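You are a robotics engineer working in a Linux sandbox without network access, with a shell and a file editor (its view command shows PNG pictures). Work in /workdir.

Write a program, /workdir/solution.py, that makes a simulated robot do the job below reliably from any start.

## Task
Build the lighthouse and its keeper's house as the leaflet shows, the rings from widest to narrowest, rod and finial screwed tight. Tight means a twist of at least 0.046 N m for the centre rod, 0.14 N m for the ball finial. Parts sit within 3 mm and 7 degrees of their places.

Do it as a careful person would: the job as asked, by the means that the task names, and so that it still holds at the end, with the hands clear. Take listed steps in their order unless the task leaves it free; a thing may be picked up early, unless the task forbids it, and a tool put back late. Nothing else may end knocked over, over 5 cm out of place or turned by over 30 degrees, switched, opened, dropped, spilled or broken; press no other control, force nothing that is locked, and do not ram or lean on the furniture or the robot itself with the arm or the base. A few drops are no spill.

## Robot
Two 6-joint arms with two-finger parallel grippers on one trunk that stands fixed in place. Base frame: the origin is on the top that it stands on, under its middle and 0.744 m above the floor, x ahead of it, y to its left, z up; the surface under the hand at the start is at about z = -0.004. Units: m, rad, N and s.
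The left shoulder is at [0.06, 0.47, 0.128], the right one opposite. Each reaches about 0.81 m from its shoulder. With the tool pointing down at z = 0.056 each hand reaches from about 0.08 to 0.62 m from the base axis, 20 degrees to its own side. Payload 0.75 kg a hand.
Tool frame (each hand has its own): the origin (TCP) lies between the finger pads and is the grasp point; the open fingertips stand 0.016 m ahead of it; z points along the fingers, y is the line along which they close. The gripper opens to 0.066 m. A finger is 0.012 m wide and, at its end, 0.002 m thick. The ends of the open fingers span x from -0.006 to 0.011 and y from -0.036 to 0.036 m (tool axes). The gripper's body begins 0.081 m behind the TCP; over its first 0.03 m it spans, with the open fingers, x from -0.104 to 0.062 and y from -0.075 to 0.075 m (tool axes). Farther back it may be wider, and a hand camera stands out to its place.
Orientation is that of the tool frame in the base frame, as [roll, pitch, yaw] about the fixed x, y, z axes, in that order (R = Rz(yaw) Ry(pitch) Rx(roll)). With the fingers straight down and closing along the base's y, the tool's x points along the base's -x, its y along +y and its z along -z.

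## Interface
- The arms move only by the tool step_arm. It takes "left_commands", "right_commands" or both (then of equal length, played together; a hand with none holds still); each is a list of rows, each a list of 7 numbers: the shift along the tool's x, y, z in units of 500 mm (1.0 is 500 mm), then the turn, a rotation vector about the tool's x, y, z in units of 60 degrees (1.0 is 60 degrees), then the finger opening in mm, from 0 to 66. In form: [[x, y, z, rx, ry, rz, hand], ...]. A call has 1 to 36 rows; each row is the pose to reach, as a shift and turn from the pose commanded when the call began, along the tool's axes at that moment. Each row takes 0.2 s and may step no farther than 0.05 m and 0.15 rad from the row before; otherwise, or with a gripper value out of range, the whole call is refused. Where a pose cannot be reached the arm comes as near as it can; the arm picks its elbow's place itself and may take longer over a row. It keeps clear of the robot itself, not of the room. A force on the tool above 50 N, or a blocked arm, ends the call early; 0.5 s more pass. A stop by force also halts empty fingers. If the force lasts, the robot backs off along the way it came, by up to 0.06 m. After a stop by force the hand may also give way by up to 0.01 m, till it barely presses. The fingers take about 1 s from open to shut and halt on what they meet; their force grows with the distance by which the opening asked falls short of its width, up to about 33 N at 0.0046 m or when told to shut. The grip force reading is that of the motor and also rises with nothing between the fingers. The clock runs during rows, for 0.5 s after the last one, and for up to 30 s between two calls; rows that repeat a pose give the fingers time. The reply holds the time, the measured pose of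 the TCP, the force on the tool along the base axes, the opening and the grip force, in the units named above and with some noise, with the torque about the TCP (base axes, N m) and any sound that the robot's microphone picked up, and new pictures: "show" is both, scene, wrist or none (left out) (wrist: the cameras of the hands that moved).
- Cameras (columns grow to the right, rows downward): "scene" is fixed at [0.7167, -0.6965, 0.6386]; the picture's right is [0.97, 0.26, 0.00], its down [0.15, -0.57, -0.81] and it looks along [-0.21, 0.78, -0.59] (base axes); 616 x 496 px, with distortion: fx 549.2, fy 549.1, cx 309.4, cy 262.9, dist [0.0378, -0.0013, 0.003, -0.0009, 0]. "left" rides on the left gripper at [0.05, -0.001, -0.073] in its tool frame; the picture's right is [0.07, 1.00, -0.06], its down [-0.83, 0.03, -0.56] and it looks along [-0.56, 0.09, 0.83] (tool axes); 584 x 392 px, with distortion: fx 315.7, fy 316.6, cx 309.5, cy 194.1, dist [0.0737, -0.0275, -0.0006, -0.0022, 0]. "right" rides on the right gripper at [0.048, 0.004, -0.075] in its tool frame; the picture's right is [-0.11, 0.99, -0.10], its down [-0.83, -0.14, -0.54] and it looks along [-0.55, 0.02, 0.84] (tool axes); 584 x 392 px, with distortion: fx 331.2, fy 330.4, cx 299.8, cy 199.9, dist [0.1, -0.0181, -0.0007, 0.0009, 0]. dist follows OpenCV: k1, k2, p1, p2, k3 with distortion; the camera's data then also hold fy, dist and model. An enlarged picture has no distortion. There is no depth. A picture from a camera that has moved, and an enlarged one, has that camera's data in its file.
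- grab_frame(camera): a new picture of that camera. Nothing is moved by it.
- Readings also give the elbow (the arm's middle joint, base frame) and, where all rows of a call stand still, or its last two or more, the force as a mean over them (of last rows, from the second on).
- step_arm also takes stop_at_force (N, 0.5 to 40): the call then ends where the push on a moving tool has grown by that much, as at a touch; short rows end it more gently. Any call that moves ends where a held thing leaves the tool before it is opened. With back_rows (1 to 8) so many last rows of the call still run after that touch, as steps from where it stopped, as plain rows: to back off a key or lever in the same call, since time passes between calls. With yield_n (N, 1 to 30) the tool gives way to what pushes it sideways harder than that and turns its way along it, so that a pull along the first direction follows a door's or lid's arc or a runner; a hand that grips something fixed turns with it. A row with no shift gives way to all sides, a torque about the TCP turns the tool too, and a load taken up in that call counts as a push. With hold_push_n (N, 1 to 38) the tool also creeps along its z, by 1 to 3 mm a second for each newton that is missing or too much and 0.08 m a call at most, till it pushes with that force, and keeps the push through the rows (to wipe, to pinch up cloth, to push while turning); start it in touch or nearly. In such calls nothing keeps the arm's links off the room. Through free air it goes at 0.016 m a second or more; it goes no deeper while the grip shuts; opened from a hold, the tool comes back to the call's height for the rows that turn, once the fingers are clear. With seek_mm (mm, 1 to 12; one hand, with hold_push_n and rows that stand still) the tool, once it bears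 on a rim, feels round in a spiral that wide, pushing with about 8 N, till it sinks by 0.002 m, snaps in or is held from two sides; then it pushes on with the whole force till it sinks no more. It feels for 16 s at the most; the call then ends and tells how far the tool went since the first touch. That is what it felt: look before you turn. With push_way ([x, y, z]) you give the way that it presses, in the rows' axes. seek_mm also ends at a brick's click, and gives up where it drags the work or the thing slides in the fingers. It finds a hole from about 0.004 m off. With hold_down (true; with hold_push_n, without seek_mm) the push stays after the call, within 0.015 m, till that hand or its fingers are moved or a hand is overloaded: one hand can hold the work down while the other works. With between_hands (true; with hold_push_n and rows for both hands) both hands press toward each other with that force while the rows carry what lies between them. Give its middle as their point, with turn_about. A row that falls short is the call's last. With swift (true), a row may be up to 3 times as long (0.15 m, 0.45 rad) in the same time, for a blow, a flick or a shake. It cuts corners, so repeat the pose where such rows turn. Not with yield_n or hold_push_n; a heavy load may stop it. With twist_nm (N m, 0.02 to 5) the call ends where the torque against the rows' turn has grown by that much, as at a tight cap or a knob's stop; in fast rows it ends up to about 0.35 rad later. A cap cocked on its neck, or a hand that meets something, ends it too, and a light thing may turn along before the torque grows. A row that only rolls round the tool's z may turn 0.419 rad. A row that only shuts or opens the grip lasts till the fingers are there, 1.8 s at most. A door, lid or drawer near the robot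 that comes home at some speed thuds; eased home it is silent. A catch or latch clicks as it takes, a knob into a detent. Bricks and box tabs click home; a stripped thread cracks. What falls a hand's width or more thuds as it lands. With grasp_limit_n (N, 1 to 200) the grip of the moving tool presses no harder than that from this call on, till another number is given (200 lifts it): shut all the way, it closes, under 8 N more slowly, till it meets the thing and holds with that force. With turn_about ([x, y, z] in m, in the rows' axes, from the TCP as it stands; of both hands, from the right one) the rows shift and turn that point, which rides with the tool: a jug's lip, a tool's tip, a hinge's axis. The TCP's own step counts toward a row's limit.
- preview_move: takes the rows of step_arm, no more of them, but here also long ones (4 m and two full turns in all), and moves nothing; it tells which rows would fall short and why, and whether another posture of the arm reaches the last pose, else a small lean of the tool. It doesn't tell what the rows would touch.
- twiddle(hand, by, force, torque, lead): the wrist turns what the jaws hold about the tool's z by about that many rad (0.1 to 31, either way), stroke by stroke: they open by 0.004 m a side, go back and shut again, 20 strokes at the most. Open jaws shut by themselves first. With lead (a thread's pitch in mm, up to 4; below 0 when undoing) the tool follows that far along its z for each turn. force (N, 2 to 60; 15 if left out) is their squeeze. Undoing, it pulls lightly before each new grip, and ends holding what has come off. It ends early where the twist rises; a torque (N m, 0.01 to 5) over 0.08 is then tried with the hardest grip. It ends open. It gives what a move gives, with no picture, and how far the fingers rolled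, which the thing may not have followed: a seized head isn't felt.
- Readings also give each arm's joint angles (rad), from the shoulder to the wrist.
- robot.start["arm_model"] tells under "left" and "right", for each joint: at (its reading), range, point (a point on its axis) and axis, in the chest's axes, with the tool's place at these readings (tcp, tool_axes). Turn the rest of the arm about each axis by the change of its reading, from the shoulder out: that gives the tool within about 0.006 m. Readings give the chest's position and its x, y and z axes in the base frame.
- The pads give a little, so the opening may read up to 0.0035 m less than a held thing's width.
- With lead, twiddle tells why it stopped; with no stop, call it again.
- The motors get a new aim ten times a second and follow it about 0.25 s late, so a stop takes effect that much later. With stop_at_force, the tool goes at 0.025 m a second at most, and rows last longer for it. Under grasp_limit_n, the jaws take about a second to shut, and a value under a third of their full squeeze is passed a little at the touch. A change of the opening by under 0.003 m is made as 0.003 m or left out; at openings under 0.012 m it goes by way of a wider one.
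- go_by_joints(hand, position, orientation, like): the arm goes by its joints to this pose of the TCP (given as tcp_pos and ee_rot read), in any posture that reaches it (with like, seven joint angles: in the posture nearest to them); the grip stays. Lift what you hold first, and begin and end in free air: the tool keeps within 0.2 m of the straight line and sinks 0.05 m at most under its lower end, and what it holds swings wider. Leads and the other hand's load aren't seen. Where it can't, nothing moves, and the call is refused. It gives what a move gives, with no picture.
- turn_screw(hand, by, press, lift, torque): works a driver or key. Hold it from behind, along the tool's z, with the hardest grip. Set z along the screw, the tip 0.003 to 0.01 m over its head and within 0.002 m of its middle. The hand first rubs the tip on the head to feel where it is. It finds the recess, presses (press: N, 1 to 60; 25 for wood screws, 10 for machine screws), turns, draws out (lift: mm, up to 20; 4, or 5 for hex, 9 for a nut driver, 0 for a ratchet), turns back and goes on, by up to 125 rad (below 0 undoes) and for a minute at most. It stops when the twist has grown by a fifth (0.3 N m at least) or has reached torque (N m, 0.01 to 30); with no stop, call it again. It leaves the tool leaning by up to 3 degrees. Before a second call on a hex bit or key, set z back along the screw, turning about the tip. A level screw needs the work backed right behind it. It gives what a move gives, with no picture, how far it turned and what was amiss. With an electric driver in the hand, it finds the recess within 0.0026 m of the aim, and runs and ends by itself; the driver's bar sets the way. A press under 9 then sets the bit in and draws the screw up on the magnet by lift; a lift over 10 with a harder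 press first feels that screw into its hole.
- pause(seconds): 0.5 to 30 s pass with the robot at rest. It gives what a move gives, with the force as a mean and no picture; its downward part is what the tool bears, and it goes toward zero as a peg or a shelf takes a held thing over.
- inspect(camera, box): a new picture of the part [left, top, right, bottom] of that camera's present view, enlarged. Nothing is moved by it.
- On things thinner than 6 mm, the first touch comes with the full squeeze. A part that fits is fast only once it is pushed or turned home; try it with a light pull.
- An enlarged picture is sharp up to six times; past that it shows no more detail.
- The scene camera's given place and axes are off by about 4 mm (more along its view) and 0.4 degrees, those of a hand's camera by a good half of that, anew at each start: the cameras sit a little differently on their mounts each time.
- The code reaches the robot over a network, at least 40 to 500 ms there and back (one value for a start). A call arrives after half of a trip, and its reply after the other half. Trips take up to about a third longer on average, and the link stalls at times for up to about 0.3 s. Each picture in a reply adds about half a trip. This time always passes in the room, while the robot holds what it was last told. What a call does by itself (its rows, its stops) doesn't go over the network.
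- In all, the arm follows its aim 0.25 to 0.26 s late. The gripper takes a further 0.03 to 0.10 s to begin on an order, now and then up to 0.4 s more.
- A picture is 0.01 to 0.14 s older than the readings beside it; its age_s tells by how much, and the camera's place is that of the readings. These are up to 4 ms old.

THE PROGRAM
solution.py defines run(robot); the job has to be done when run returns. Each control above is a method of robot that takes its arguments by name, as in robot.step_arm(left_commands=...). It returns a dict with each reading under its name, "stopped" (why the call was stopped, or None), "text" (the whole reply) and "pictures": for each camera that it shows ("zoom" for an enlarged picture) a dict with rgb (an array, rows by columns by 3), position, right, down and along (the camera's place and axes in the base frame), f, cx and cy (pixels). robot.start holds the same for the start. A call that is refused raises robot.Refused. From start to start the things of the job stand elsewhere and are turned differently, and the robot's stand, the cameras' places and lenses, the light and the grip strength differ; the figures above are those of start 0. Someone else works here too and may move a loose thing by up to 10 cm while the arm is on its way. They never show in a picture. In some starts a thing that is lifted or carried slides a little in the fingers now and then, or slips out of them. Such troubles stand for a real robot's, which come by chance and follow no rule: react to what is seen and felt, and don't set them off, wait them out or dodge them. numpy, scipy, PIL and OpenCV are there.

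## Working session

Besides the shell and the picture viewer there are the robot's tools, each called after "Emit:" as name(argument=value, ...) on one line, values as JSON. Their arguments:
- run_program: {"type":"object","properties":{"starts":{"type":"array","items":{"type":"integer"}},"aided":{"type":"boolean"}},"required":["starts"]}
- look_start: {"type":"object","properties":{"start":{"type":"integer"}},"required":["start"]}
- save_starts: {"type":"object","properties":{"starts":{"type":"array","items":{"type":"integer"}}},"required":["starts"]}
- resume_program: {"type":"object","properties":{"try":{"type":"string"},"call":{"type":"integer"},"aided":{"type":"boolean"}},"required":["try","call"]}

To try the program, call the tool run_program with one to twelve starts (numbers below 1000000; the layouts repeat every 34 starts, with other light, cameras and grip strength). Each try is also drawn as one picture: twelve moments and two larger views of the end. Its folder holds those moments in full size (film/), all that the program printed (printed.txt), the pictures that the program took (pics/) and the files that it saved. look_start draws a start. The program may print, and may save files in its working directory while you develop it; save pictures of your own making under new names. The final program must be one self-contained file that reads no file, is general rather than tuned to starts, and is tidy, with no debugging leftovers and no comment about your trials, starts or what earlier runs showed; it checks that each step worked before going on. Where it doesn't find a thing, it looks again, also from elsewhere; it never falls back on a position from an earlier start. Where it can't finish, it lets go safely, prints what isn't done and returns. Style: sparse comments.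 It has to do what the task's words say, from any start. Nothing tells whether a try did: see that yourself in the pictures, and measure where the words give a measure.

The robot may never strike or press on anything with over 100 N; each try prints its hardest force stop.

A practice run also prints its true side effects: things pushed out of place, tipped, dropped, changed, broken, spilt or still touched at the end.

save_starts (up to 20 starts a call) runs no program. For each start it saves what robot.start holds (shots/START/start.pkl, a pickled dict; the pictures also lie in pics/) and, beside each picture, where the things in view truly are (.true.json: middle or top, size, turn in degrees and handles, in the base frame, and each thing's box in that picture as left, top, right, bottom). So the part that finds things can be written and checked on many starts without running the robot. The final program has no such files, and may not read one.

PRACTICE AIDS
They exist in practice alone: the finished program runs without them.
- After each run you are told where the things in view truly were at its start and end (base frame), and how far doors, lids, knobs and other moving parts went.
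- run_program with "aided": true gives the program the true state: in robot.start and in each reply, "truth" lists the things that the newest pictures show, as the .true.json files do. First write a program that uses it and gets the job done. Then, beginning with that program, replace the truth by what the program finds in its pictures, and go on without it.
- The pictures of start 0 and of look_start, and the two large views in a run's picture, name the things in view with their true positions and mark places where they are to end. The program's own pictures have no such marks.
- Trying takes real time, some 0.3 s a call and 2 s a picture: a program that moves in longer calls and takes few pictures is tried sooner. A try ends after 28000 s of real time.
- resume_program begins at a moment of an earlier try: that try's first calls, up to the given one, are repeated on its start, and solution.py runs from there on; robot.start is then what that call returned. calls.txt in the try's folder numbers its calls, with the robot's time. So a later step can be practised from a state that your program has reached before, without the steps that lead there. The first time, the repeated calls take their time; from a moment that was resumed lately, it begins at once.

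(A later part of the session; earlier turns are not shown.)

```bash
cd /workdir; cat src/a_geom.py src/b_shape.py src/c_kit.py src/d_belief.py
```

```text
import copy
import itertools
from functools import cached_property, lru_cache
from types import SimpleNamespace

import cv2
import numpy as np
from scipy.linalg import block_diag
from scipy.spatial import ConvexHull
from scipy.spatial.transform import Rotation

MM = 0.001
DEG = np.pi / 180
EX, EY, EZ = np.eye(3)


def unit(v):
    v = np.asarray(v, float)
    return v / np.maximum(np.linalg.norm(v, axis=-1, keepdims=True), 1e-12)


def norm(v):
    return float(np.linalg.norm(v))


def wrap(a):
    return (a + np.pi) % (2 * np.pi) - np.pi


def rot(v):
    return cv2.Rodrigues(np.asarray(v, float))[0]


def rotvec(R):
    return Rotation.from_matrix(R).as_rotvec()


def rz(a):
    c, s = np.cos(a), np.sin(a)
    return np.array([[c, -s, 0], [s, c, 0], [0, 0, 1.0]])


def ry(a):
    c, s = np.cos(a), np.sin(a)
    return np.array([[c, 0, s], [0, 1.0, 0], [-s, 0, c]])


def pose(p=(0, 0, 0), R=np.eye(3)):
    T = np.eye(4)
    T[:3, :3], T[:3, 3] = R, p
    return T


def inv(T):
    return pose(-T[:3, :3].T @ T[:3, 3], T[:3, :3].T)


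def apply(T, P):
    return np.asarray(P) @ T[:3, :3].T + T[:3, 3]


def shifted(T, d):
    return pose(T[:3, 3] + d, T[:3, :3])


def nudged(T, d):
    """Shift by d[:3] and turn by d[3:] about the pose's own origin, in outer axes."""
    return pose(T[:3, 3] + d[:3], rot(d[3:6]) @ T[:3, :3])


def gap(A, B):
    """The nudge that takes A to B."""
    return np.r_[B[:3, 3] - A[:3, 3], rotvec(B[:3, :3] @ A[:3, :3].T)]


def cross(a, b):
    a, b = np.asarray(a), np.asarray(b)
    return a[..., [1, 2, 0]] * b[..., [2, 0, 1]] - a[..., [2, 0, 1]] * b[..., [1, 2, 0]]


def carried(r):
    """Maps the nudge of a pose to that of a point which rides on it, r away."""
    J = np.eye(6)
    J[:3, 3:] = cross(r, np.eye(3))
    return J


def swing(a, b):
    """The least rotation that takes direction a to direction b."""
    c = cross(a, b)
    if norm(c) < 1e-9:
        return np.eye(3) if a @ b > 0 else rot(unit(cross(a, [0.3, 0.5, 0.8])) * np.pi)
    return rot(unit(c) * np.arctan2(norm(c), a @ b))


def angle(a, b):
    return float(np.arctan2(norm(cross(a, b)), a @ b))


def yaw_of(T):
    return float(np.arctan2(T[1, 0], T[0, 0]))


def hand_axes(heading, lean):
    """Fingers down, then leant so that they point towards the heading."""
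    return rz(heading) @ ry(np.pi - lean)


class Chain:
    """Kinematics of one arm: waist, shoulder, elbow and a ball wrist."""
    JOINTS = [0, 1, 3, 4, 5, 6]

    def __init__(self, model, chest):
        at, points = np.array(model['at'])[self.JOINTS], np.array(model['point'])[self.JOINTS] + chest
        side = np.sign(model['axis'][0][2])
        self.sign = np.array([side, 1, 1, side, 1, side])
        self.low, self.high = np.array(model['range'])[self.JOINTS].T
        self.shoulder = points[1]
        upper = points[2] - points[1]
        self.lengths = np.array([norm(upper), norm(points[4] - points[2]),
                                 norm(np.array(model['tcp']) + chest - points[4])])
        out = upper[:2] @ [np.cos(side * at[0]), np.sin(side * at[0])]
        self.crank = np.arctan2(out, upper[2]) - at[1]

    def frames(self, q):
        """The tool's pose, and a point on each joint's axis and its direction."""
        a = q * self.sign
        R0 = rz(a[0])
        elbow = self.shoulder + R0 @ ry(a[1] + self.crank)[:, 2] * self.lengths[0]
        R2 = R0 @ ry(a[1] + a[2])
        wrist = elbow + R2[:, 2] * self.lengths[1]
        R3 = R2 @ rz(a[3])
        R = R3 @ ry(a[4]) @ rz(a[5])
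        points = np.array([self.shoulder, self.shoulder, elbow, wrist, wrist, wrist])
        axes = np.array([EZ, R0[:, 1], R0[:, 1], R2[:, 2], R3[:, 1], R[:, 2]]) * self.sign[:, None]
        return pose(wrist + R[:, 2] * self.lengths[2], R), points, axes

    def fk(self, q):
        return self.frames(q)[0]

    def jacobian(self, q):
        T, points, axes = self.frames(q)
        return np.vstack([cross(axes, T[:3, 3] - points).T, axes.T])

    def gravity(self, q):
        """Roughly the torque of the arm's own weight at each joint."""
        T, points, axes = self.frames(q)
        masses = ((0.8, (points[1] + points[2]) / 2, 2), (0.8, (points[2] + points[3]) / 2, 4),
                  (1.0, apply(T, [-0.01, 0, -0.12]), 6))
        return sum((cross(at - points, -9.81 * kg * EZ) * axes).sum(1) * (np.arange(6) < n) for kg, at, n in masses)

    def refine(self, q, T):
        for _ in range(2):
            J = self.jacobian(q)
            q = q + J.T @ np.linalg.solve(J @ J.T + 1e-4 * np.eye(6), gap(self.fk(q), T))
        return q

    def ik(self, T):
        """The postures with the elbow up: wrist bent down, and bent up."""
        upper, fore, hand = self.lengths
        w = T[:3, 3] - T[:3, 2] * hand - self.shoulder
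        cosine = (w @ w - upper ** 2 - fore ** 2) / (2 * upper * fore)
        if abs(cosine) > 0.998:
            return []
        bend = np.arccos(cosine)
        lift = np.arctan2(np.hypot(w[0], w[1]), w[2]) - np.arctan2(fore * np.sin(bend), upper + fore * cosine)
        waist = np.arctan2(w[1], w[0])
        W = (rz(waist) @ ry(lift + bend)).T @ T[:3, :3]
        a = np.array([waist, lift - self.crank, bend + self.crank, np.arctan2(W[1, 2], W[0, 2]),
                      np.arccos(np.clip(W[2, 2], -1, 1)), np.arctan2(W[2, 1], -W[2, 0])])
        return [self.sign * a, self.sign * np.r_[a[:3], wrap(a[3] + np.pi), -a[4], wrap(a[5] + np.pi)]]


class Shape:
    """The edges and convex blocks of a part, in mm of the kit's drawing, origin under its middle."""

    def __init__(self):
        self.rims, self.flanks, self.wires, self.lines, self.hulls = [], [], [], [], []
        self.clear = False

    def block(self, points):
        self.hulls.append(ConvexHull(np.array(points, float)))
        return self

    @cached_property
    def corners(self):
        return np.vstack([hull.points[hull.vertices] for hull in self.hulls])

    @cached_property
    def planes(self):
        faces = [np.unique(hull.equations.round(4), axis=0) for hull in self.hulls]
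        most = max(len(f) for f in faces)
        return np.array([np.resize(f, (most, 4)) for f in faces]).transpose(1, 0, 2)

    @cached_property
    def skin(self):
        """Points all over the surface."""
        spacing = max(6.0, np.median(np.ptp(self.corners, axis=0)) / 12)
        points = [self.corners] + [np.c_[r * np.cos(a), r * np.sin(a), z + 0 * a]
                                   for r, z, _ in self.wires for a in [np.arange(0, 2 * np.pi, 0.2)]]
        for hull in self.hulls:
            for a, b, c in hull.points[hull.simplices]:
                n = int(max(norm(b - a), norm(c - a), norm(c - b)) / spacing) + 1
                u, v = np.array(np.triu_indices(n + 1)) / n
                points.append(a + np.outer(u, b - a) + np.outer(1 - v, c - a))
        points = np.vstack(points)
        first = np.unique(np.floor(points / spacing), axis=0, return_index=True)[1]
        return points[np.sort(first)]

    def turned(self, profile, at=(0, 0), smooth=False):
        """A convex turned piece from (radius, height) pairs, bottom first."""
        p = np.array(profile, float)
        step = np.diff(np.vstack([[0, p[0, 1]], p, [0, p[-1, 1]]]), axis=0)
        normal = unit(np.c_[step[:, 1], -step[:, 0]])
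        self.rims += [(*at, *p[k], *normal[k], *normal[k + 1], smooth) for k in range(len(p))]
        self.flanks += [(*at, *p[k], *p[k + 1]) for k in range(len(p) - 1)]
        a = np.arange(16) * np.pi / 8
        return self.block([(at[0] + r * np.cos(t), at[1] + r * np.sin(t), z) for r, z in p for t in a])

    def peg(self, at, z, height=8.0, radius=2.8):
        return self.turned([(radius, z), (radius, z + height - 0.9), (radius - 0.9, z + height)], at, True)

    def circle(self, radius, z, facing):
        """A circle on a face that looks up (1) or down (-1), or seen from all sides (0)."""
        self.rims.append((0, 0, radius, z, 0, facing or 1, 0, facing or -1, False))
        return self

    def wire(self, radius, z, half):
        self.wires.append((radius, z, half))
        return self

    def bore(self, radius, top):
        return self.circle(radius, top, 1).circle(radius, 0, -1)

    def faceted(self, points, smooth=False):
        points = np.array(points, float)
        hull = ConvexHull(points)
        for k, corners in enumerate(hull.simplices):
            for m, other in enumerate(hull.neighbors[k]):
                a, b = hull.equations[k, :3], hull.equations[other, :3]
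                if other > k and a @ b < 0.99:
                    self.lines.append((*points[np.delete(corners, m)], a, b, smooth))
        return self.block(points)

    def patch(self, points, normal):
        points = np.array(points, float)
        self.lines += [(a, b, normal, normal, False) for a, b in zip(points, np.roll(points, 1, 0))]
        return self

    def edges(self, eye, spacing):
        """Points and tangents of the edges that face the eye, and whether each is an outline."""
        out = []
        for x, y, r, z, ar, az, br, bz, smooth in self.rims:
            n = int(np.clip(2 * np.pi * r / spacing, 10, 90))
            a = (np.arange(n) + 0.5) * 2 * np.pi / n
            radial = np.c_[np.cos(a), np.sin(a), np.zeros(n)]
            P = radial * r + (x, y, z)
            sight = unit(eye - P)
            across = (sight * radial).sum(1)
            first, second = across * ar + sight[:, 2] * az > 0, across * br + sight[:, 2] * bz > 0
            keep = (first ^ second) if smooth else (first | second)
            out.append((P[keep], cross(EZ, radial[keep]), (first ^ second)[keep]))
        for r, z, half in self.wires:
            n = int(np.clip(np.pi * r / spacing, 10, 60))
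            a = (np.arange(n) + 0.5) * 2 * np.pi / n
            P, t = np.c_[r * np.cos(a), r * np.sin(a), np.full(n, z)], np.c_[-np.sin(a), np.cos(a), np.zeros(n)]
            out += [(P + side * unit(cross(t, eye - P)), t, np.zeros(n, bool)) for side in (half, -half)]
        for x, y, r0, z0, r1, z1 in self.flanks:
            e = eye - (x, y, z0)
            c = (r0 + (r1 - r0) / (z1 - z0) * e[2]) / max(np.hypot(e[0], e[1]), 1e-6)
            if abs(c) < 1:
                for a in np.arctan2(e[1], e[0]) + np.arccos(c) * np.array([1, -1]):
                    radial = np.array([np.cos(a), np.sin(a), 0])
                    out.append(along(radial * r0 + (x, y, z0), radial * r1 + (x, y, z1), spacing, True))
        for A, B, a, b, smooth in self.lines:
            first, second = (eye - A) @ a > 0, (eye - A) @ b > 0
            if first != second or (first and not smooth):
                out.append(along(A, B, spacing, first != second))
        return [np.concatenate(part) for part in zip(*out)]

    def hides(self, eye, P, grow):
        """Which of the points lie behind this shape, seen from the eye."""
        normals = self.planes[..., :3]
        start = (normals @ eye + self.planes[..., 3] - grow)[..., None]
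        rate = normals @ (P - eye).T
        t = -start / np.where(np.abs(rate) < 1e-9, 1e-9, rate)
        enter, leave = np.where(rate < 0, t, 0).max(0), np.where(rate >= 0, t, 1).min(0)
        return (enter.clip(0) < leave.clip(None, 1)).any(0)

    def distance(self, P):
        return (self.planes[..., :3] @ P.T + self.planes[..., 3:]).max(0).min(0)


def along(A, B, spacing, outline):
    n = int(np.clip(round(norm(B - A) / spacing), 1, 80))
    return A + np.outer((np.arange(n) + 0.5) / n, B - A), np.tile(unit(B - A), (n, 1)), np.full(n, outline)


def box(x, y, z):
    return list(itertools.product(x, y, z))


KIT_SCALE = 0.9625 * MM
MAT, PITCH = 6.5 * MM, 1.0 * MM
ROCK_TOP, ROD_TOP, STUD = 17.8, 220.0, 11.7
STUD_AT, SPRUCE_AT, HOUSE_AT = (58.8, -1.7), (-85.9, 27.9), (-29.7, -13.3)
ROCK_RIM = np.array([(-108.5, 48.8), (-113.1, -21.0), (-84.0, -55.8), (-5.9, -65.6), (83.5, -57.4), (120.4, -20.5),
                     (114.4, 32.4), (63.8, 60.9), (-44.7, 62.7)])
RINGS = [f'ring {k + 1}' for k in range(7)]
# In the leaflet's order: each part, what it sits on, where, and how far what goes into it stands above that place.
SEATS = {'spruce': ('rock', (*SPRUCE_AT, ROCK_TOP), 8), 'house': ('rock', (*HOUSE_AT, ROCK_TOP), 8),
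         'roof': ('house', (0, 0, 32), 8), 'chimney': ('roof', (0, 0, 21), 8),
         'rod': ('rock', (*STUD_AT, ROCK_TOP), STUD),
         **{name: ('rod', (0, 0, z), ROD_TOP + STUD - z) for name, z in
            zip(RINGS + ['gallery', 'lens', 'glazing', 'cap', 'finial'], [*range(0, 169, 24), 178, 173.2, 203, 220])}}
SQUARE, PEGGED, SCREWED = ('house', 'roof'), ('spruce', 'house', 'roof', 'chimney'), ('rod', 'finial')
SMALL = ('chimney', 'finial')
SIDES = {'house': [EX, -EX, EY, -EY, EZ], 'roof': [EX, -EX, (0, 16, 17)], 'spruce': [(1, 0, 0.28)]}


def rock_margin(P):
    """How far inside the rock's rim each point lies, in the rock's axes."""
    inward = unit(np.roll(ROCK_RIM, -1, 0) - ROCK_RIM)[:, ::-1] * (-1, 1)
    return ((P[:, None, :2] - ROCK_RIM) * inward).sum(2).min(1)


def rock_shape():
    shape = Shape().faceted([(*p, z) for p in ROCK_RIM for z in (0.8, 16.2)]
                            + [(*p, 17.5) for p in ROCK_RIM - 1.2 * unit(ROCK_RIM)], smooth=True)
    for at in (SPRUCE_AT, np.add(HOUSE_AT, (14, 0)), np.add(HOUSE_AT, (-14, 0))):
        shape.peg(at, 17.5)
    return shape.peg(STUD_AT, 17.5, 11.5)


def house_shape():
    shape = Shape().faceted(box((-26, 26), (-21, 21), (0.3, 31.7)))
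    for side in (1, -1):
        shape.patch([(side * 26, y, z) for y, z in oblong(-5, 5, 11.8, 22.8)], side * EX)
        for opening in (oblong(-20, -12, 11.8, 22.8), oblong(-5.1, 5.1, 0.4, 21), oblong(12, 20, 11.8, 22.8)):
            shape.patch([(x, side * 21, z) for x, z in opening], side * EY)
        shape.peg((side * 14, 0), 31.7)
    return shape


def leaflet_shape():
    """An A3 card that leans back on a foot, in true mm; it faces along x."""
    up = np.array([-np.sin(31.6 * DEG), 0, np.cos(31.6 * DEG)])
    face = [y * EY + h * up for y, h in oblong(-210, 210, 0, 302)]
    return Shape().patch(face, cross(EY, up)).block(face + box((-120,), (-210, 210), (0,)))


def glazing_shape():
    shape = Shape().turned([(17.6, 0), (17.6, 30)]).circle(17.6, 2.7, 0).circle(17.6, 0, 0)
    shape.clear = True
    return shape


def oblong(left, right, low, high):
    return [(left, low), (right, low), (right, high), (left, high)]


@lru_cache(None)
def shape_of(name):
    if name in RINGS:
        less = 1.6 * RINGS.index(name)
        return Shape().turned([(29 - less, 0.3), (27.43 - less, 23.65)]).bore(6.46, 23.65)
    return {
        'rock': rock_shape,
        'house': house_shape,
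        'glazing': glazing_shape,
        'leaflet': leaflet_shape,
        'mat': lambda: Shape().patch([(x, y, 6.7) for x, y in oblong(-149, 149, -418, 418)], EZ)
        .block(box((-149, 149), (-418, 418), (0, 6.7))),
        'rests': lambda: Shape().block(box((41, 55), (-16, 16), (0, 15))).block(box((191, 205), (-16, 16), (0, 15))),
        'spruce': lambda: Shape().turned([(15.45, 0), (15.9, 10.4), (10.35, 23.8)], smooth=True)
        .turned([(12.9, 23.8), (6.1, 39.75)]).turned([(8.9, 39.75), (0.6, 60)]),
        'roof': lambda: Shape().faceted(box((-28, 28), (-25, 25), (0, 4.9)) + box((-28, 28), (-8, 8), (21,)))
        .peg((0, 0), 21),
        'chimney': lambda: Shape().turned([(7.37, 0), (7.37, 19)]).turned([(8.4, 16.9), (8.4, 21)])
        .circle(4.9, 21, 1),
        'rod': lambda: Shape().turned([(5.9, 0), (5.9, ROD_TOP - 1.7), (4.2, ROD_TOP)], smooth=True)
        .peg((0, 0), ROD_TOP, 11.3),
        'gallery': lambda: Shape().turned([(28, 0), (28, 5.2)]).turned([(12.9, 5.2), (12.9, 9.7)]).bore(6.46, 9.7)
        .wire(26.6, 17.3, 0.6).wire(26.6, 11.75, 0.6),
        'lens': lambda: Shape().turned([(9.85, 0), (11.36, 2.5), (11.36, 18.7), (9.85, 21)], smooth=True).bore(6.4, 21),
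        'cap': lambda: Shape().turned([(22, 0), (22, 7.9), (10.5, 18)]).bore(6.5, 18),
        'finial': lambda: Shape().turned([(10.1, 0), (11.4, 4.4), (11.4, 13.3), (9.5, 17.8), (5.5, 20.8), (1, 22)],
                                         smooth=True).circle(10.1, 0, -1).circle(3, 0, -1),
    }[name]()


@lru_cache(None)
def finger_shape(opening):
    """Both fingers in tool axes, in mm."""
    shape, w = Shape(), opening / 2
    for side in (1, -1):
        shape.faceted(box((6.3, -3.5), (side * w, side * (w + 1.9)), (16,))
                      + box((18.2, -26), (side * (w + 6.3), side * (w + 28.6)), (-45,)))
        shape.block(box((12, -19), (side * (w + 7), side * (w + 27)), (-68,))
                    + box((24, -25), (side * (w + 6), side * (w + 27)), (-42,))
                    + box((13, -15), (side * (w + 4), side * (w + 17)), (-18,)))
    shape.lines = [line for line in shape.lines if max(line[0][2], line[1][2]) > 0]
    return shape


PALM = (Shape().block(box((-20, 14), (-76, 76), (-66, -90)) + box((-34, 28), (-20, 20), (-90, -98)))
        .block(box((-36, 28), (-24, 24), (-90, -150)) + box((-22, 22), (-28, 28), (-220,)))
        .block([(x, y, z) for x, z in ((-103, -83), (-114, -113), (-68, -135), (-30, -128), (-30, -110))
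                for y in (-24, 24)])
        .block(box((25, 62), (-11, 11), (-66, -92))))
FOREARM = Shape().block(box((-28, 28), (-32, 32), (-25, 315)))
UPPER_ARM = (Shape().block(box((-32, 10), (-28, 28), (60,)) + box((-78, -36), (-28, 28), (300,)))
             .block(box((-78,), (-48, 48), (262, 315)) + box((30,), (-48, 48), (280, 330))))
TRUNK = Shape().block(box((-80, 80), (-80, 80), (-128, 30)))


def spread(shift, turn):
    """Standard deviations of a pose, from mm and degrees (one figure or three)."""
    return np.r_[np.ones(3) * shift * MM, np.ones(3) * turn * DEG]


class Frame:
    """A pose in the room, or on a parent frame or arm."""

    def __init__(self, value, parent=None):
        self.value, self.parent, self.span = value, parent, None

    @property
    def T(self):
        return self.value if self.parent is None else self.parent.T @ self.value

    def move(self, d):
        self.value = nudged(self.value, d)

    def slopes(self, size):
        """How the pose depends on the filter's state."""
        J, R = np.zeros((6, size)), np.eye(3)
        if self.parent is not None:
            base = self.parent.T
            J, R = carried(self.T[:3, 3] - base[:3, 3]) @ self.parent.slopes(size), base[:3, :3]
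        if self.span is not None:
            J[:, self.span] = block_diag(R, R)
        return J


class Scale:
    """Metres for each mm of the drawing."""

    def __init__(self, value):
        self.value, self.span = value, None

    def move(self, d):
        self.value = self.value * np.exp(d[0])


class Thing(Frame):
    def __init__(self, name, shape, value, scale, parent=None):
        super().__init__(value, parent)
        self.name, self.shape, self.scale = name, shape, scale

    @property
    def root(self):
        """The loose thing that it is part of."""
        return self.parent.root if isinstance(self.parent, Thing) else self

    def at(self, T):
        return Thing(self.name, self.shape, T, Scale(self.scale.value))

    def local(self, P):
        return apply(inv(self.T), P) / self.scale.value

    def point(self, P):
        return apply(self.T, np.asarray(P, float) * self.scale.value)

    def place(self, x=0.0, y=0.0, z=0.0):
        """The pose of a spot on the thing."""
        return self.T @ pose(np.array([x, y, z]) * self.scale.value)

    def hides(self, eye, P, grow):
        return self.shape.hides(self.local(eye), self.local(P), grow)

    def distance(self, P):
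        return self.shape.distance(self.local(P)) * self.scale.value


class Belief:
    """A Kalman filter over the poses of things and cameras, the arms' faults and the kit's size."""
    FLOOR = np.r_[spread(0.1, 0.2), 0.003]

    def __init__(self):
        self.cov, self.nodes = np.zeros((0, 0)), []

    def doubt(self, node, sigma):
        """Enter a node, or forget what was known of it."""
        if node.span is None:
            node.span = slice(len(self.cov), len(self.cov) + len(sigma))
            self.cov = block_diag(self.cov, np.eye(len(sigma)))
            self.nodes.append(node)
        self.fade(node.span, 0.0, sigma)
        return node

    def fade(self, span, keep, sigma):
        self.cov[span, :] *= keep
        self.cov[:, span] *= keep
        self.cov[span, span] += np.diag(np.square(sigma)) * (1 - keep ** 2)

    def loosen(self, node, sigma):
        self.cov[node.span, node.span] += np.diag(np.square(sigma))

    def hang(self, frame, parent, sigma, T=None):
        """Let a frame ride on another parent from now on."""
        frame.value, frame.parent = inv(parent.T) @ (frame.T if T is None else T), parent
        self.doubt(frame, sigma)

    def slopes(self, thing, other):
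        n = len(self.cov)
        A = np.zeros((7, n))
        A[:6] = thing.slopes(n) - carried(thing.T[:3, 3] - other.T[:3, 3]) @ other.slopes(n)
        if thing.scale.span is not None:
            A[6, thing.scale.span] = 1
        return A

    def between(self, thing, other):
        """The covariance of a thing's pose and size as seen from another frame."""
        A = self.slopes(thing, other)
        return A @ self.cov @ A.T + np.diag(self.FLOOR ** 2)

    def learn(self, thing, camera, found, info):
        """Take in a fit: the pose and size that a camera found, and the information behind them."""
        A = self.slopes(thing, camera)
        shared = self.cov @ A.T
        S = A @ shared + np.diag(self.FLOOR ** 2)
        wanted, gain = inv(camera.T) @ found.T, shared @ np.linalg.inv(S)
        slack = np.zeros(7)
        for _ in range(3):
            rest = np.r_[gap(thing.T, camera.T @ wanted), np.log(found.scale.value / thing.scale.value)] - slack
            step = gain @ rest
            slack += rest - A @ step
            for node in self.nodes:
                node.move(step[node.span])
        self.cov -= shared @ np.linalg.solve(np.eye(7) + info @ S, info) @ shared.T
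        self.cov = (self.cov + self.cov.T) / 2
```

```bash
cd /workdir; cat src/e_view.py src/e_zfind.py src/f_arm.py
```

```text
class Camera(Frame):
    def __init__(self, name, picture, value, parent=None):
        super().__init__(value, parent)
        self.name, self.size = name, np.array(np.shape(picture['rgb'])[1::-1])
        self.f, self.centre, self.dist = picture['f'], (picture['cx'], picture['cy']), picture.get('dist', (0, 0))

    def pixels(self, P, T=None):
        """Where points lie in the plain, distorted picture."""
        X = apply(inv(self.T if T is None else T), P)
        xy = (X[:, :2] / np.maximum(X[:, 2:], 0.01)).clip(-1.3, 1.3)
        k1, k2 = self.dist[:2]
        r2 = (xy ** 2).sum(1, keepdims=True)
        return xy * (1 + k1 * r2 + k2 * r2 ** 2) * self.f + self.centre

    def sees(self, P, T=None, border=8):
        uv = self.pixels(P, T)
        return ((uv > border) & (uv < self.size - border)).all(1)

    def box_around(self, P, margin):
        uv = self.pixels(P).clip(0, self.size)
        half = self.size / 2 * np.clip(((np.ptp(uv, axis=0) + 2 * margin) / self.size).max(), 1 / 6, 1)
        middle = ((uv.min(0) + uv.max(0)) / 2).clip(half, self.size - half)
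        return [int(round(v)) for v in (*(middle - half), *(middle + half))]


class View:
    """An undistorted picture with its camera's pose."""

    def __init__(self, picture, T):
        self.T = T
        self.f, self.centre = picture['f'], np.array([picture['cx'], picture['cy']])
        self.rgb = np.asarray(picture['rgb'], np.uint8)
        self.size = np.array(self.rgb.shape[1::-1])
        self.fields = {}

    def project(self, P):
        X = apply(inv(self.T), P)
        return X[..., :2] / np.maximum(X[..., 2:], 1e-3) * self.f + self.centre

    def ray(self, uv):
        d = (np.asarray(uv, float) - self.centre) / self.f
        return np.concatenate([d, np.ones(d.shape[:-1] + (1,))], -1) @ self.T[:3, :3].T

    def on_level(self, uv, z):
        d = self.ray(uv)
        return self.T[:3, 3] + d * (z - self.T[2, 3]) / np.minimum(d[..., 2:], -1e-3)

    def inside(self, uv, border=0):
        return ((uv >= border) & (uv <= self.size - 1 - border)).all(-1)

    def pixels(self, uv):
        flat = np.asarray(uv, np.float32).reshape(len(uv), -1, 2)
        got = cv2.remap(self.rgb, flat[..., 0] - 0.5, flat[..., 1] - 0.5, cv2.INTER_LINEAR,
                        borderMode=cv2.BORDER_REPLICATE)
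        return got.reshape(np.shape(uv)[:-1] + (3,)).astype(np.float32)

    def outline(self, thing, others=(), spacing=7.0):
        """The visible edge points of a thing (its own axes), their pixels and normals, and which are outline."""
        eye, scale = self.T[:3, 3], thing.scale.value
        depth = max(np.linalg.norm(thing.point(thing.shape.corners) - eye, axis=1).min(), 0.06)
        P, t, rim = thing.shape.edges(thing.local(eye), spacing * depth / self.f / scale)
        X = thing.point(P)
        uv = self.project(X)
        d = self.project(thing.point(P + 0.05 * t)) - uv
        ahead = (X - eye) @ self.T[:3, 2]
        keep = self.inside(uv, 4) & (ahead > 0.02) & (np.linalg.norm(d, axis=1) * ahead > 0.01 * scale * self.f)
        if not thing.shape.clear:
            keep[keep] = ~thing.hides(eye, X[keep], -0.25)
        for other in others:
            if keep.any():
                keep[keep] = ~other.hides(eye, X[keep] + unit(eye - X[keep]) * 2.5 * MM, 0.7)
        return P[keep], uv[keep], unit(d[keep])[:, ::-1] * (1, -1), rim[keep]

    def in_front(self, thing, others, margin):
        """Those of the others that may hide some of the thing."""
        box_of = self.project(thing.point(thing.shape.corners))
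        low, high = box_of.min(0) - margin, box_of.max(0) + margin
        spans = [(other, self.project(other.point(other.shape.corners))) for other in others]
        return [other for other, uv in spans if other.name != thing.name and not other.shape.clear
                and (uv.max(0) > low).all() and (uv.min(0) < high).all()]

    def edge_hits(self, uv, normal, reach):
        """For each point the offsets of the best colour edges along its normal, and their worth."""
        steps = np.arange(-reach - 6, reach + 7)
        side = normal[:, ::-1] * (1, -1)
        line = uv[:, None] + steps[None, :, None] * normal[:, None]
        profile = sum(self.pixels(line + k * side[:, None]) for k in (-2, -1, 0, 1, 2)) / 5
        profile = np.sqrt(profile + 12) * 22
        slope = (2 * (profile[:, 3:-1] - profile[:, 1:-3]) + profile[:, 4:] - profile[:, :-4]) / 8
        g = np.linalg.norm(slope, axis=2)
        a, b, c = g[:, :-2], g[:, 1:-1], g[:, 2:]
        peak = np.where((b > a) & (b >= c) & self.inside(line[:, 3:-3], 2), b, 0)
        offset = steps[3:-3] + 0.5 * (a - c) / np.minimum(a - 2 * b + c, -1e-6)
        best = np.argsort(-peak, axis=1)[:, :5]
        strength = np.take_along_axis(peak, best, 1)
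        offset, way = np.take_along_axis(offset, best, 1), unit(np.take_along_axis(slope[:, 1:-1], best[..., None], 1))
        # A sharpened picture has a weaker edge of the opposite sense on each side of a true one.
        halo = ((abs(offset[:, None] - offset[..., None]) < 4.5) & (way @ way.transpose(0, 2, 1) < -0.7)
                & (strength[:, None] > 1.7 * strength[..., None])).any(2)
        worth = strength ** 3 / (strength ** 3 + 7.0 ** 3) * (strength / (strength[:, :1] + 1e-6)) ** 0.7
        return offset.clip(-reach - 4, reach + 4), worth * np.where(halo, 0.25, 1)

    def field(self, shrink):
        """Edge direction (as a doubled angle) and sureness at each pixel of the shrunken picture."""
        if shrink not in self.fields:
            small = cv2.resize(self.rgb, None, fx=1 / shrink, fy=1 / shrink, interpolation=cv2.INTER_AREA)
            small = cv2.GaussianBlur(np.sqrt(small.astype(np.float32) + 12) * 22, (0, 0), 0.6)
            gx, gy = (cv2.Sobel(small, cv2.CV_32F, k, 1 - k, scale=1 / 8) for k in (1, 0))
            xx, xy, yy = (gx * gx).sum(2), (gx * gy).sum(2), (gy * gy).sum(2)
            self.fields[shrink] = cv2.GaussianBlur(np.dstack([xx - yy, 2 * xy]) / (xx + yy + 50)[..., None],
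                                                   (0, 0), 0.7)
        return self.fields[shrink]

    def match(self, uv, normal, reach, shrink):
        """How well an outline fits at each shift within reach, as a map with no shift in its middle."""
        field, n = self.field(shrink), int(np.ceil(reach / shrink))
        cell = np.floor(uv / shrink).astype(int)
        low, high = cell.min(0), cell.max(0)
        pattern = np.zeros((*(high - low + 1)[::-1], 2), np.float32)
        doubled = np.c_[normal[:, 0] ** 2 - normal[:, 1] ** 2, 2 * normal[:, 0] * normal[:, 1]]
        np.add.at(pattern, tuple((cell - low).T[::-1]), doubled / len(uv))
        shift = np.float32([[1, 0, n - low[0]], [0, 1, n - low[1]]])
        window = cv2.warpAffine(field, shift, tuple(int(v) for v in high - low + 1 + 2 * n), flags=cv2.INTER_NEAREST)
        return cv2.matchTemplate(window, pattern, cv2.TM_CCORR)

    def best_shifts(self, uv, normal, reach, count):
        shrink = 2 if reach < 40 else 3
        score = self.match(uv, normal, reach, shrink)
        n = len(score) // 2
        grid = np.arange(-n, n + 1) / n
        score = score * (1 - 0.15 * (grid[:, None] ** 2 + grid ** 2))
        return [(cell - n) * shrink for cell, _ in peaks(score, 3, count)]


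def joined(views):
    """One view made of several from the same place."""
    f = views[0].f
    low = np.min([-view.centre * f / view.f for view in views], axis=0)
    size = np.max([(view.size - view.centre) * f / view.f for view in views], axis=0) - low
    total = np.zeros((int(size[1]), int(size[0]), 4), np.float32)
    for view in views:
        k = f / view.f
        ramps = [np.minimum(np.arange(n), np.arange(n)[::-1]).clip(0, 12) for n in view.size]
        weight = np.outer(ramps[1], ramps[0]).astype(np.float32)[..., None]
        shift = (0.5 - view.centre) * k - low - 0.5
        total += cv2.warpAffine(np.dstack([view.rgb * weight, weight]), np.c_[k * np.eye(2), shift], total.shape[1::-1])
    rgb = total[..., :3] / np.maximum(total[..., 3:], 1e-3)
    return View(dict(rgb=rgb.round(), f=f, cx=-low[0], cy=-low[1]), views[0].T)


def peaks(score, apart, count):
    """The highest local maxima as ((column, row), value)."""
    rows, columns = np.nonzero(score >= cv2.dilate(score, np.ones((2 * apart + 1,) * 2, np.uint8)))
    order = np.argsort(-score[rows, columns])[:count]
    return [(np.array([columns[k], rows[k]]), float(score[rows[k], columns[k]])) for k in order]


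def camera_pose(picture):
    axes = np.column_stack([picture['right'], picture['down'], picture['along']])
    return pose(picture['position'], Rotation.from_matrix(axes).as_matrix())


class Fit:
    """A copy of a thing, moved till its edges lie on those of a picture; S is the covariance of its prior."""

    def __init__(self, view, thing, S, others, reaches, shift=(0, 0)):
        self.thing, self.prior, weights = thing.at(thing.T), thing.T, np.linalg.inv(S)
        self.share = self.count = self.surprise = 0.0
        middle = thing.point(thing.shape.corners.mean(0))
        slopes = np.vstack([self.slopes(view, np.array([middle]), n[None]) for n in np.eye(2)])
        offset = S @ slopes.T @ np.linalg.solve(slopes @ S @ slopes.T + np.eye(2), shift)
        self.put(thing, offset)
        for reach in reaches:
            P, uv, normal, rim = view.outline(self.thing, others)
            if len(P) < 8:
                return
            hits, worth = view.edge_hits(uv, normal, reach)
            outward = np.sign(((uv - view.project(self.thing.point(P * (0, 0, 0.5) + (0, 0, 0.5 * P[:, 2].mean()))))
                               * normal).sum(1)) * rim
            for blur in np.geomspace(reach / 2, max(reach / 6, 0.9), 4):
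                X = self.thing.point(P)
                pixel = (X - view.T[:3, 3]) @ view.T[:3, 2] / view.f
                miss = hits - ((view.project(X) - uv) * normal).sum(1)[:, None]
                like = worth * np.exp(-0.5 * (miss / blur) ** 2)
                total = like.sum(1)
                weight = total / (total + 0.15) / (0.2 + 0.6 * blur ** 2 + (0.15 * MM / pixel) ** 2)
                weight *= min(1, 80 / len(P))
                J = np.c_[self.slopes(view, X, normal), outward * (0.25 + 0.1 * MM / pixel)]
                H, b = J.T @ (J * weight[:, None]), J.T @ (weight * (like * miss).sum(1) / (total + 1e-9))
                swell = H[:7, 7] / (H[7, 7] + 1)
                self.info = H[:7, :7] - np.outer(swell, H[:7, 7])
                offset = offset + np.linalg.solve(self.info + weights, b[:7] - swell * b[7] - weights @ offset)
                self.put(thing, offset)
        near = worth * (np.abs(miss) < 1.2 + 0.2 * MM / pixel[:, None])
        glare = ~rim & (view.pixels(uv).min(1) > 215)
        self.share, self.count = float(np.average(np.minimum(1, 1.5 * near.max(1)), weights=1 - 0.7 * glare)), len(P)
        self.surprise = float(offset @ weights @ offset)

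    @property
    def merit(self):
        return self.share - 0.008 * self.surprise

    def put(self, thing, offset):
        self.thing.value = nudged(thing.T, offset)
        self.thing.scale.value = thing.scale.value * np.exp(offset[6])

    def slopes(self, view, X, normal):
        """How far each point moves along its normal in the picture, by the thing's nudge and growth."""
        pixel = (X - view.T[:3, 3]) @ view.T[:3, 2] / view.f
        slope = np.c_[normal, -(normal * (view.project(X) - view.centre)).sum(1) / view.f] / pixel[:, None]
        slope, arm = slope @ view.T[:3, :3].T, X - self.thing.T[:3, 3]
        turn, axis = cross(arm, slope), self.thing.T[:3, 2] * (not self.thing.shape.lines)
        return np.c_[slope, turn - np.outer(turn @ axis, axis), (slope * arm).sum(1)]


def track(view, thing, S, others):
    """The best fit of a thing near where it is expected."""
    corners = thing.point(thing.shape.corners)
    middle = corners.mean(0)
    across = view.T[:3, :2].T @ carried(middle - thing.T[:3, 3])[:3]
    pixels = view.f / norm(middle - view.T[:3, 3])
    reach = min(3.5 * np.sqrt(np.linalg.eigvalsh(across @ S[:6, :6] @ across.T)[-1]) * pixels, 200)
    others = view.in_front(thing, others, reach)
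    warp = 2 * np.sqrt(np.trace(S[3:, 3:])) * np.linalg.norm(corners - middle, axis=1).max() * pixels
    reaches = (16, 9, 5, 4) if warp > 12 else (9, 5, 4)
    fits = [Fit(view, thing, S, others, reaches)]
    _, uv, normal, _ = view.outline(thing, others, 5.0)
    if reach > 6 and len(uv) >= 8:
        fits += [Fit(view, thing, S, others, reaches, shift) for shift in view.best_shifts(uv, normal, reach, 2)]
    return max(fits, key=lambda fit: fit.merit)


TINTS = {'mat': 'teal', 'rock': 'grey', 'spruce': 'green', 'house': 'white', 'roof': 'red', 'chimney': 'brown',
         'rod': 'gold', 'gallery': 'dark', 'lens': 'gold', 'glazing': 'wire', 'cap': 'dark', 'finial': 'gold',
         **{name: ('red', 'white')[k % 2] for k, name in enumerate(RINGS)}}


class Chart:
    """A view redrawn as a map of the table, with a layer for each of the kit's colours."""
    STEP, CORNER, SIZE = 2.5 * MM, np.array([0.05, -0.75]), (340, 600)

    def __init__(self, view, level, screens, wanted):
        self.level = level
        cells = np.indices(self.SIZE).transpose(1, 2, 0) * self.STEP + self.CORNER
        cells = np.dstack([cells, np.full(self.SIZE, level)])
        uv = view.project(cells).clip(-9, 9999).astype(np.float32)
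        free = np.ones(view.rgb.shape[:2], np.float32)
        for thing in screens:
            for hull in thing.shape.hulls:
                X = thing.point(hull.points)
                if ((X - view.T[:3, 3]) @ view.T[:3, 2] > 0.01).all():
                    cv2.fillConvexPoly(free, cv2.convexHull(view.project(X).astype(np.int32)), 0)
        self.seen = cv2.remap(free, uv, None, cv2.INTER_NEAREST) * wanted(cells.reshape(-1, 3)).reshape(self.SIZE)
        r, g, b = cv2.split(cv2.GaussianBlur(view.rgb.astype(np.float32), (0, 0), 0.7))
        most, least = np.maximum(np.maximum(r, g), b) + 20, np.minimum(np.minimum(r, g), b) + 20
        usual = (cv2.remap(most, uv, None, cv2.INTER_NEAREST) * self.seen).sum() / (self.seen.sum() + 1) + 1
        pixels = view.f * self.STEP / (1.3 * (view.T[2, 3] - level))
        thin = np.ones((2 * int(0.7 * pixels) + 3,) * 2, np.uint8)
        teal = (3 * (np.minimum(g, b) - r) / most).clip(-0.3, 0.7)
        layers = {'red': (3 * (r - np.maximum(g, b) - np.maximum(g - b, 0) / 2) / most).clip(0.3, 1.3),
                  'brown': (3 * (r - np.maximum(g, b)) / most).clip(0.3, 1.3) + np.log(usual / most).clip(-0.3, 0),
                  'gold': (3 * (np.minimum(r, g) - b) / most).clip(0.6, 2),
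                  'green': (4 * (g - np.maximum(r, b)) / most).clip(0, 1),
                  'teal': teal, 'grey': (2 * least / most).clip(1.4, 1.85) - 1.5 * teal,
                  'white': (1.5 * least / usual + 1.5 * least / most).clip(1.9, 3.3),
                  'dark': np.log(usual / most).clip(0, 1.3),
                  'wire': (6 * cv2.morphologyEx(np.log(most), cv2.MORPH_BLACKHAT, thin)).clip(0, 4)}
        self.layers = {tint: cv2.remap(cv2.blur(layer, (int(pixels) + 1,) * 2), uv, None, cv2.INTER_LINEAR) * self.seen
                       for tint, layer in layers.items()}

    def contrast(self, tint, footprint):
        """At each cell, by how much a footprint laid there has more of a colour than its surroundings."""
        cells = footprint[:, ::-1] / self.STEP
        half = np.ceil(abs(cells).max(0)).astype(int) + 8
        inner = np.zeros(2 * half[::-1] + 1, np.float32)
        cv2.fillConvexPoly(inner, cv2.convexHull((cells + half).round().astype(np.int32)), 1)
        away = cv2.distanceTransform((inner == 0).astype(np.uint8), cv2.DIST_L2, 3)
        means, shares = [], []
        for kernel in (inner, ((away > 2) & (away < 7)).astype(np.float32)):
            total, share = (cv2.filter2D(layer, -1, kernel / kernel.sum(), borderType=cv2.BORDER_CONSTANT)
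                            for layer in (self.layers[tint], self.seen))
            means.append(total / np.maximum(share, 0.05))
            shares.append(share)
        return (means[0] - means[1]) * np.minimum(1, 1.3 * shares[0]) * (shares[0] > 0.4) * (shares[1] > 0.2)

    def blobs(self, tint, footprints, count):
        """The likeliest spots as (position, contrast for each footprint)."""
        scores = np.array([self.contrast(tint, footprint) for footprint in footprints])
        return [(cell[::-1] * self.STEP + self.CORNER, scores[:, cell[1], cell[0]])
                for cell, value in peaks(scores.max(0), 7, count) if value > 0.1]


def teal_only(view):
    """The view with the mat in pure teal, what stands on it in grey, and all else in red."""
    r, g, b = cv2.split(cv2.GaussianBlur(view.rgb.astype(np.float32), (0, 0), 0.8))
    teal = (np.minimum(g, b) - r) / (g + 20)
    mat = np.percentile(teal, 92)
    grey = (75 + 1500 * (teal - min(0.3 * mat, mat - 0.07))).clip(0, 150)
    patches = cv2.findContours((grey > 75).astype(np.uint8), cv2.RETR_EXTERNAL, cv2.CHAIN_APPROX_SIMPLE)[0]
    for patch in sorted(patches, key=cv2.contourArea)[-1:]:
        grey += cv2.fillConvexPoly(np.zeros_like(grey), cv2.convexHull(patch), 105)
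    return View(dict(rgb=np.dstack([255 - grey, grey, grey]), f=view.f, cx=view.centre[0], cy=view.centre[1]), view.T)


def stud_seen(view, rod):
    """How plainly there are edges, but no brass, where the rod's stud should be; this tells its ends apart."""
    P, uv, normal, _ = view.outline(rod, spacing=3.0)
    stud = P[:, 2] > ROD_TOP + 3
    heights = np.add.outer([0, ROD_TOP], np.arange(5, 10))
    r, g, b = view.pixels(view.project(rod.point(heights[..., None] * EZ))).mean(1).T
    foot, head = (np.minimum(r, g) - b) / (g + 20)
    return float(view.edge_hits(uv[stud], normal[stud], 1)[1].max(1).mean()) if stud.any() and head < 0.6 * foot else 0


def ways_to_lie(name, upset):
    """Poses in which a part may rest over the origin: as laid out, or upset."""
    shape = shape_of(name)
    if name == 'mat':
        turns = [rz(a) for a in np.arange(-30, 31, 2) * DEG]
    elif name == 'rod':
        turns = [rz(a) @ ry(90 * DEG) for a in np.arange(0, 360, 3) * DEG]
    elif name == 'rock':
        turns = [rz(a) for a in np.arange(0, 360, 6) * DEG]
    else:
        downs = [-EZ] if not upset else SIDES.get(name, [EX, EZ])
        turns = [rz(a) @ swing(unit(down), -EZ) for down in downs
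                 for a in np.arange(0, 1 if name not in SQUARE and abs(down[2]) == 1 else 360, 15) * DEG]
    middle = (shape.corners.min(0) + shape.corners.max(0)) / 2
    lift = 10 if name == 'rod' and not upset else 0
    return [pose(KIT_SCALE * np.r_[-(R @ middle)[:2], lift - (shape.corners @ R[2]).min()], R) for R in turns]


class Setback(Exception):
    """A step did not work; it may on another attempt."""


class Arm:
    """One arm: where its readings put it, where it truly is, and how to move it finely.

    The joints stick, so each stays put till its aim has crossed a band; aims are set at the band's edge."""
    FAULTS = np.r_[spread(3, (0.3, 0.3, 0.1)), np.full(3, 3 * MM), 0.015, 0.02, 0.025, 0.05, 0.04, 0.05,
                   np.full(6, 0.012), 0, 0.002, 0.004, 0.012, 0.012, 0, np.full(6, 0.004)]
    STIFFNESS = np.array([165.0, 210, 420, 60, 100, 20])
    USUAL = np.array([0.6, 0.3, 1.4, 0.0, 1.0, 0.0])

    def __init__(self, robot, side, belief):
        self.robot, self.side, self.belief = robot, side, belief
        start = robot.start
        self.chain = Chain(start['arm_model'][side], np.array(start['chest position']))
        self.real = copy.copy(self.chain)
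        self.value, self.span = np.zeros(len(self.FAULTS)), None
        belief.doubt(self, self.FAULTS)
        self.q = np.array(start[side + '_joint angles'])[Chain.JOINTS]
        self.edges = np.zeros((2, 6))
        self.opening, self.limit = 66.0, 200.0
        self.held = self.stance = self.other = None
        self.take(start)
        self.halt()
        self.trunk = Thing('trunk', TRUNK, pose(self.chain.shoulder), Scale(MM))
        mount = inv(self.reading) @ camera_pose(start['pictures'][side])
        self.camera = belief.doubt(Camera(side, start['pictures'][side], mount, self), spread(2.5, 0.3))

    def take(self, reply):
        side, before = self.side, self.q
        self.reading = pose(reply[side + '_tcp_pos'], Rotation.from_euler('xyz', reply[side + '_ee_rot']).as_matrix())
        self.q = self.chain.refine(np.array(reply[side + '_joint angles'])[Chain.JOINTS], self.reading)
        self.width, self.squeeze = reply[side + '_width'] / MM, reply[side + '_finger_force']
        self.force, self.torque = np.array(reply[side + '_contact_force']), np.array(reply[side + '_ft_torque'])
        moved = norm(self.q - before)
        keep = np.exp(-0.5 * (moved / 0.6) ** 2 - moved / 5)
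        self.belief.fade(slice(self.span.stop - 6, self.span.stop), keep, self.FAULTS[-6:])
        self.value = np.r_[self.value[:-6], keep * self.value[-6:]]
        self.move(0)

    def halt(self):
        self.aim, self.commanded, self.adrift = self.q.copy(), self.reading, True

    def move(self, d):
        self.value = self.value + d
        self.real.lengths = self.chain.lengths + self.value[6:9]
        self.base = nudged(pose(self.chain.shoulder), self.value[:6]) @ pose(-self.chain.shoulder)
        self.T = self.true_pose(self.q)

    @property
    def empty(self):
        return self.width < 5 or self.squeeze < 2

    def causes(self, q):
        return np.hstack([np.eye(6), np.diag(q - self.USUAL), np.diag(self.chain.gravity(q)), np.eye(6)])

    def bent(self, q):
        return q + self.causes(q) @ self.value[9:]

    def true_pose(self, q):
        return self.base @ self.real.fk(self.bent(q))

    def slopes(self, size):
        q = self.bent(self.q)
        T, points, _ = self.real.frames(q)
        J = np.zeros((6, size))
        links = np.vstack([unit([points[2] - points[1], points[3] - points[2], T[:3, 2]]).T, np.zeros((3, 3))])
        J[:, self.span] = np.hstack([carried(T[:3, 3] - points[0]), links, self.real.jacobian(q) @ self.causes(self.q)])
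        return J

    def postures(self, T):
        """The readings at which the tool is truly at T."""
        found = []
        for true in self.real.ik(inv(self.base) @ T):
            q = 2 * true - self.bent(true)
            found.append(q + true - self.bent(q))
        return found

    def near(self, T, q=None):
        """The posture for T that follows on from q, or None."""
        q = self.q if q is None else q
        found = [q + wrap(p - q) for p in self.postures(T)]
        best = min(found, key=lambda p: norm(p - q), default=None)
        return best if best is not None and self.room(best) > 0 else None

    def room(self, q):
        """How far the posture is from the joints' ends and from a straight elbow."""
        return min(np.minimum(q - self.chain.low, self.chain.high - q).min() - 0.06,
                   0.7 * (q[2] - self.chain.crank - 0.14))

    def strain(self, q):
        """How awkward a posture is: near a limit, with a straight wrist, or twisted."""
        return ((0.12 / (self.room(q) + 0.02)) ** 2 + (0.33 / (abs(q[4]) + 0.01)) ** 4
                + 0.08 * q[3] ** 2 + 0.02 * q[5] ** 2)

    def parts(self, q=None, opening=None):
        """Fingers, palm, forearm and upper arm, now or in another posture."""
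        T, points, axes = self.real.frames(self.bent(self.q if q is None else q))
        opening = round(2 * (self.width if opening is None else opening)) / 2
        links = [pose(points[k], np.c_[cross(axes[1], z), axes[1], z])
                 for k in (2, 1) for z in [unit(points[k + 1] - points[k])]]
        return [Thing(f'{self.side} {name}', shape, self.base @ at, Scale(MM)) for name, shape, at in
                zip(('fingers', 'palm', 'forearm', 'upper arm'), (finger_shape(opening), PALM, FOREARM, UPPER_ARM),
                    (T, T, *links))]

    def between(self, a, b):
        """Postures from one to another, all joints turning evenly."""
        tips = [self.chain.fk(q)[:3, 3] for q in (a, (a + b) / 2, b)]
        n = int(max(abs(b - a).max() / 0.07, (norm(tips[1] - tips[0]) + norm(tips[2] - tips[1])) / 0.02)) + 2
        return np.linspace(a, b, n + 1)[1:]

    def line(self, T, step=0.012):
        """Postures along the straight way to T, or None."""
        q, d = self.q, gap(self.T, T)
        n, path = int(max(norm(d[:3]) / step, norm(d[3:]) / (5 * step))) + 2, []
        for k in range(n):
            q = self.near(nudged(self.T, d * np.sin((k + 1) / n * np.pi / 2)), q)
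            if q is None:
                return None
            path.append(q)
        return path

    def glide(self, T, step=0.012, learn=0.15):
        path = self.line(T, step)
        if path is None:
            raise Setback(f'the {self.side} arm does not reach so far')
        self.follow(path + path[-1:], learn)

    def grip(self, opening, limit=None):
        self.opening = opening
        options = {} if limit in (None, self.limit) else {'grasp_limit_n': limit}
        self.limit = limit or self.limit
        self.send([self.aim] * 2, **options)

    def lean_on(self, force):
        """The lead of the aims that presses straight down with so many newtons."""
        return -force * self.chain.jacobian(self.q)[2] / self.STIFFNESS

    def press(self, force):
        """Press down for a moment."""
        rest, push = self.aim, self.lean_on(force)
        self.send([rest + share * push for share in (0.3, 0.6, 0.85, 1, 1, 1, 0.6, 0.2, 0)])

    def bear_down(self, force):
        """Press down till the next move."""
        rest, push = self.aim, self.lean_on(force)
        self.send([rest + share * push for share in (0.2, 0.4, 0.6, 0.8, 1)])

    def band(self, q):
        """The lead of the aim at which each joint begins to move down, and up."""
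        load = self.chain.gravity(q)
        middle = load * (0, -0.003, -0.0019, 0, 0, 0)
        half = np.array([0.003, 0.006, 0.009, 0.004, 0.005, 0.004]) + abs(load) * (0, 0.00165, 0, 0, 0, 0)
        return np.array([middle - half, middle + half]) + self.edges

    def send(self, aims, **options):
        """Play joint aims as rows."""
        poses, last = [], self.aim
        for aim in aims:
            step = gap(self.chain.fk(last), self.chain.fk(aim))
            n = int(max(norm(step[:3]) / 0.045, norm(step[3:]) / 0.135, abs(aim - last).max() / 0.2)) + 1
            poses += [last + (aim - last) * (k + 1) / n for k in range(n)]
            last = aim
        for first in range(0, len(poses), 36):
            batch = poses[first:first + 36]
            moves = [inv(self.commanded) @ self.chain.fk(aim) for aim in batch]
            rows = [[*map(float, np.r_[D[:3, 3] / 0.5, rotvec(D[:3, :3]) / (60 * DEG)]), float(self.opening)]
                    for D in moves]
            reply = self.robot.step_arm(**{self.side + '_commands': rows}, **options)
            self.aim, self.commanded = batch[-1], self.chain.fk(batch[-1])
            self.take(reply)
            self.other.take(reply)
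            if reply['stopped']:
                self.other.halt()
            if reply['stopped'] or 'out of reach' in reply['text']:
                self.halt()
                raise Setback(f'the {self.side} arm was stopped on its way')

    def follow(self, path, learn=0.15):
        """Lead the joints through the postures of a path."""
        aims, last, lead = [], self.q, self.aim - self.q
        way = np.zeros(6)
        for q in path:
            moving = abs(q - last) > 0.0008
            turned = moving & (np.sign(q - last) != way)
            way = np.where(moving, np.sign(q - last), way)
            band = self.band(q)
            before, lead = lead, np.where(way > 0, band[1], np.where(way < 0, band[0], lead))
            if (abs(lead - before) * turned > 0.008).any():
                aims.append(last + lead)
            aims.append(q + lead)
            last = np.where(moving, q, last)
        self.send(aims)
        short = learn * np.clip(path[-1] - self.q, -0.012, 0.012) * (not self.adrift)
        self.edges += short * np.array([np.where(way < 0, 1, 0.5), np.where(way > 0, 1, 0.5)]) * abs(way)
        self.edges = np.clip(self.edges, -0.025, 0.025)

    def jump(self, q):
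        """Go to a posture by the robot's own joint move, which also pins down what is commanded."""
        T = self.chain.fk(q)
        reply = self.robot.go_by_joints(hand=self.side, position=T[:3, 3].tolist(), like=np.insert(q, 2, 0).tolist(),
                                        orientation=Rotation.from_matrix(T[:3, :3]).as_euler('xyz').tolist())
        self.aim, self.commanded, self.adrift = q.copy(), T, False
        self.take(reply)
```

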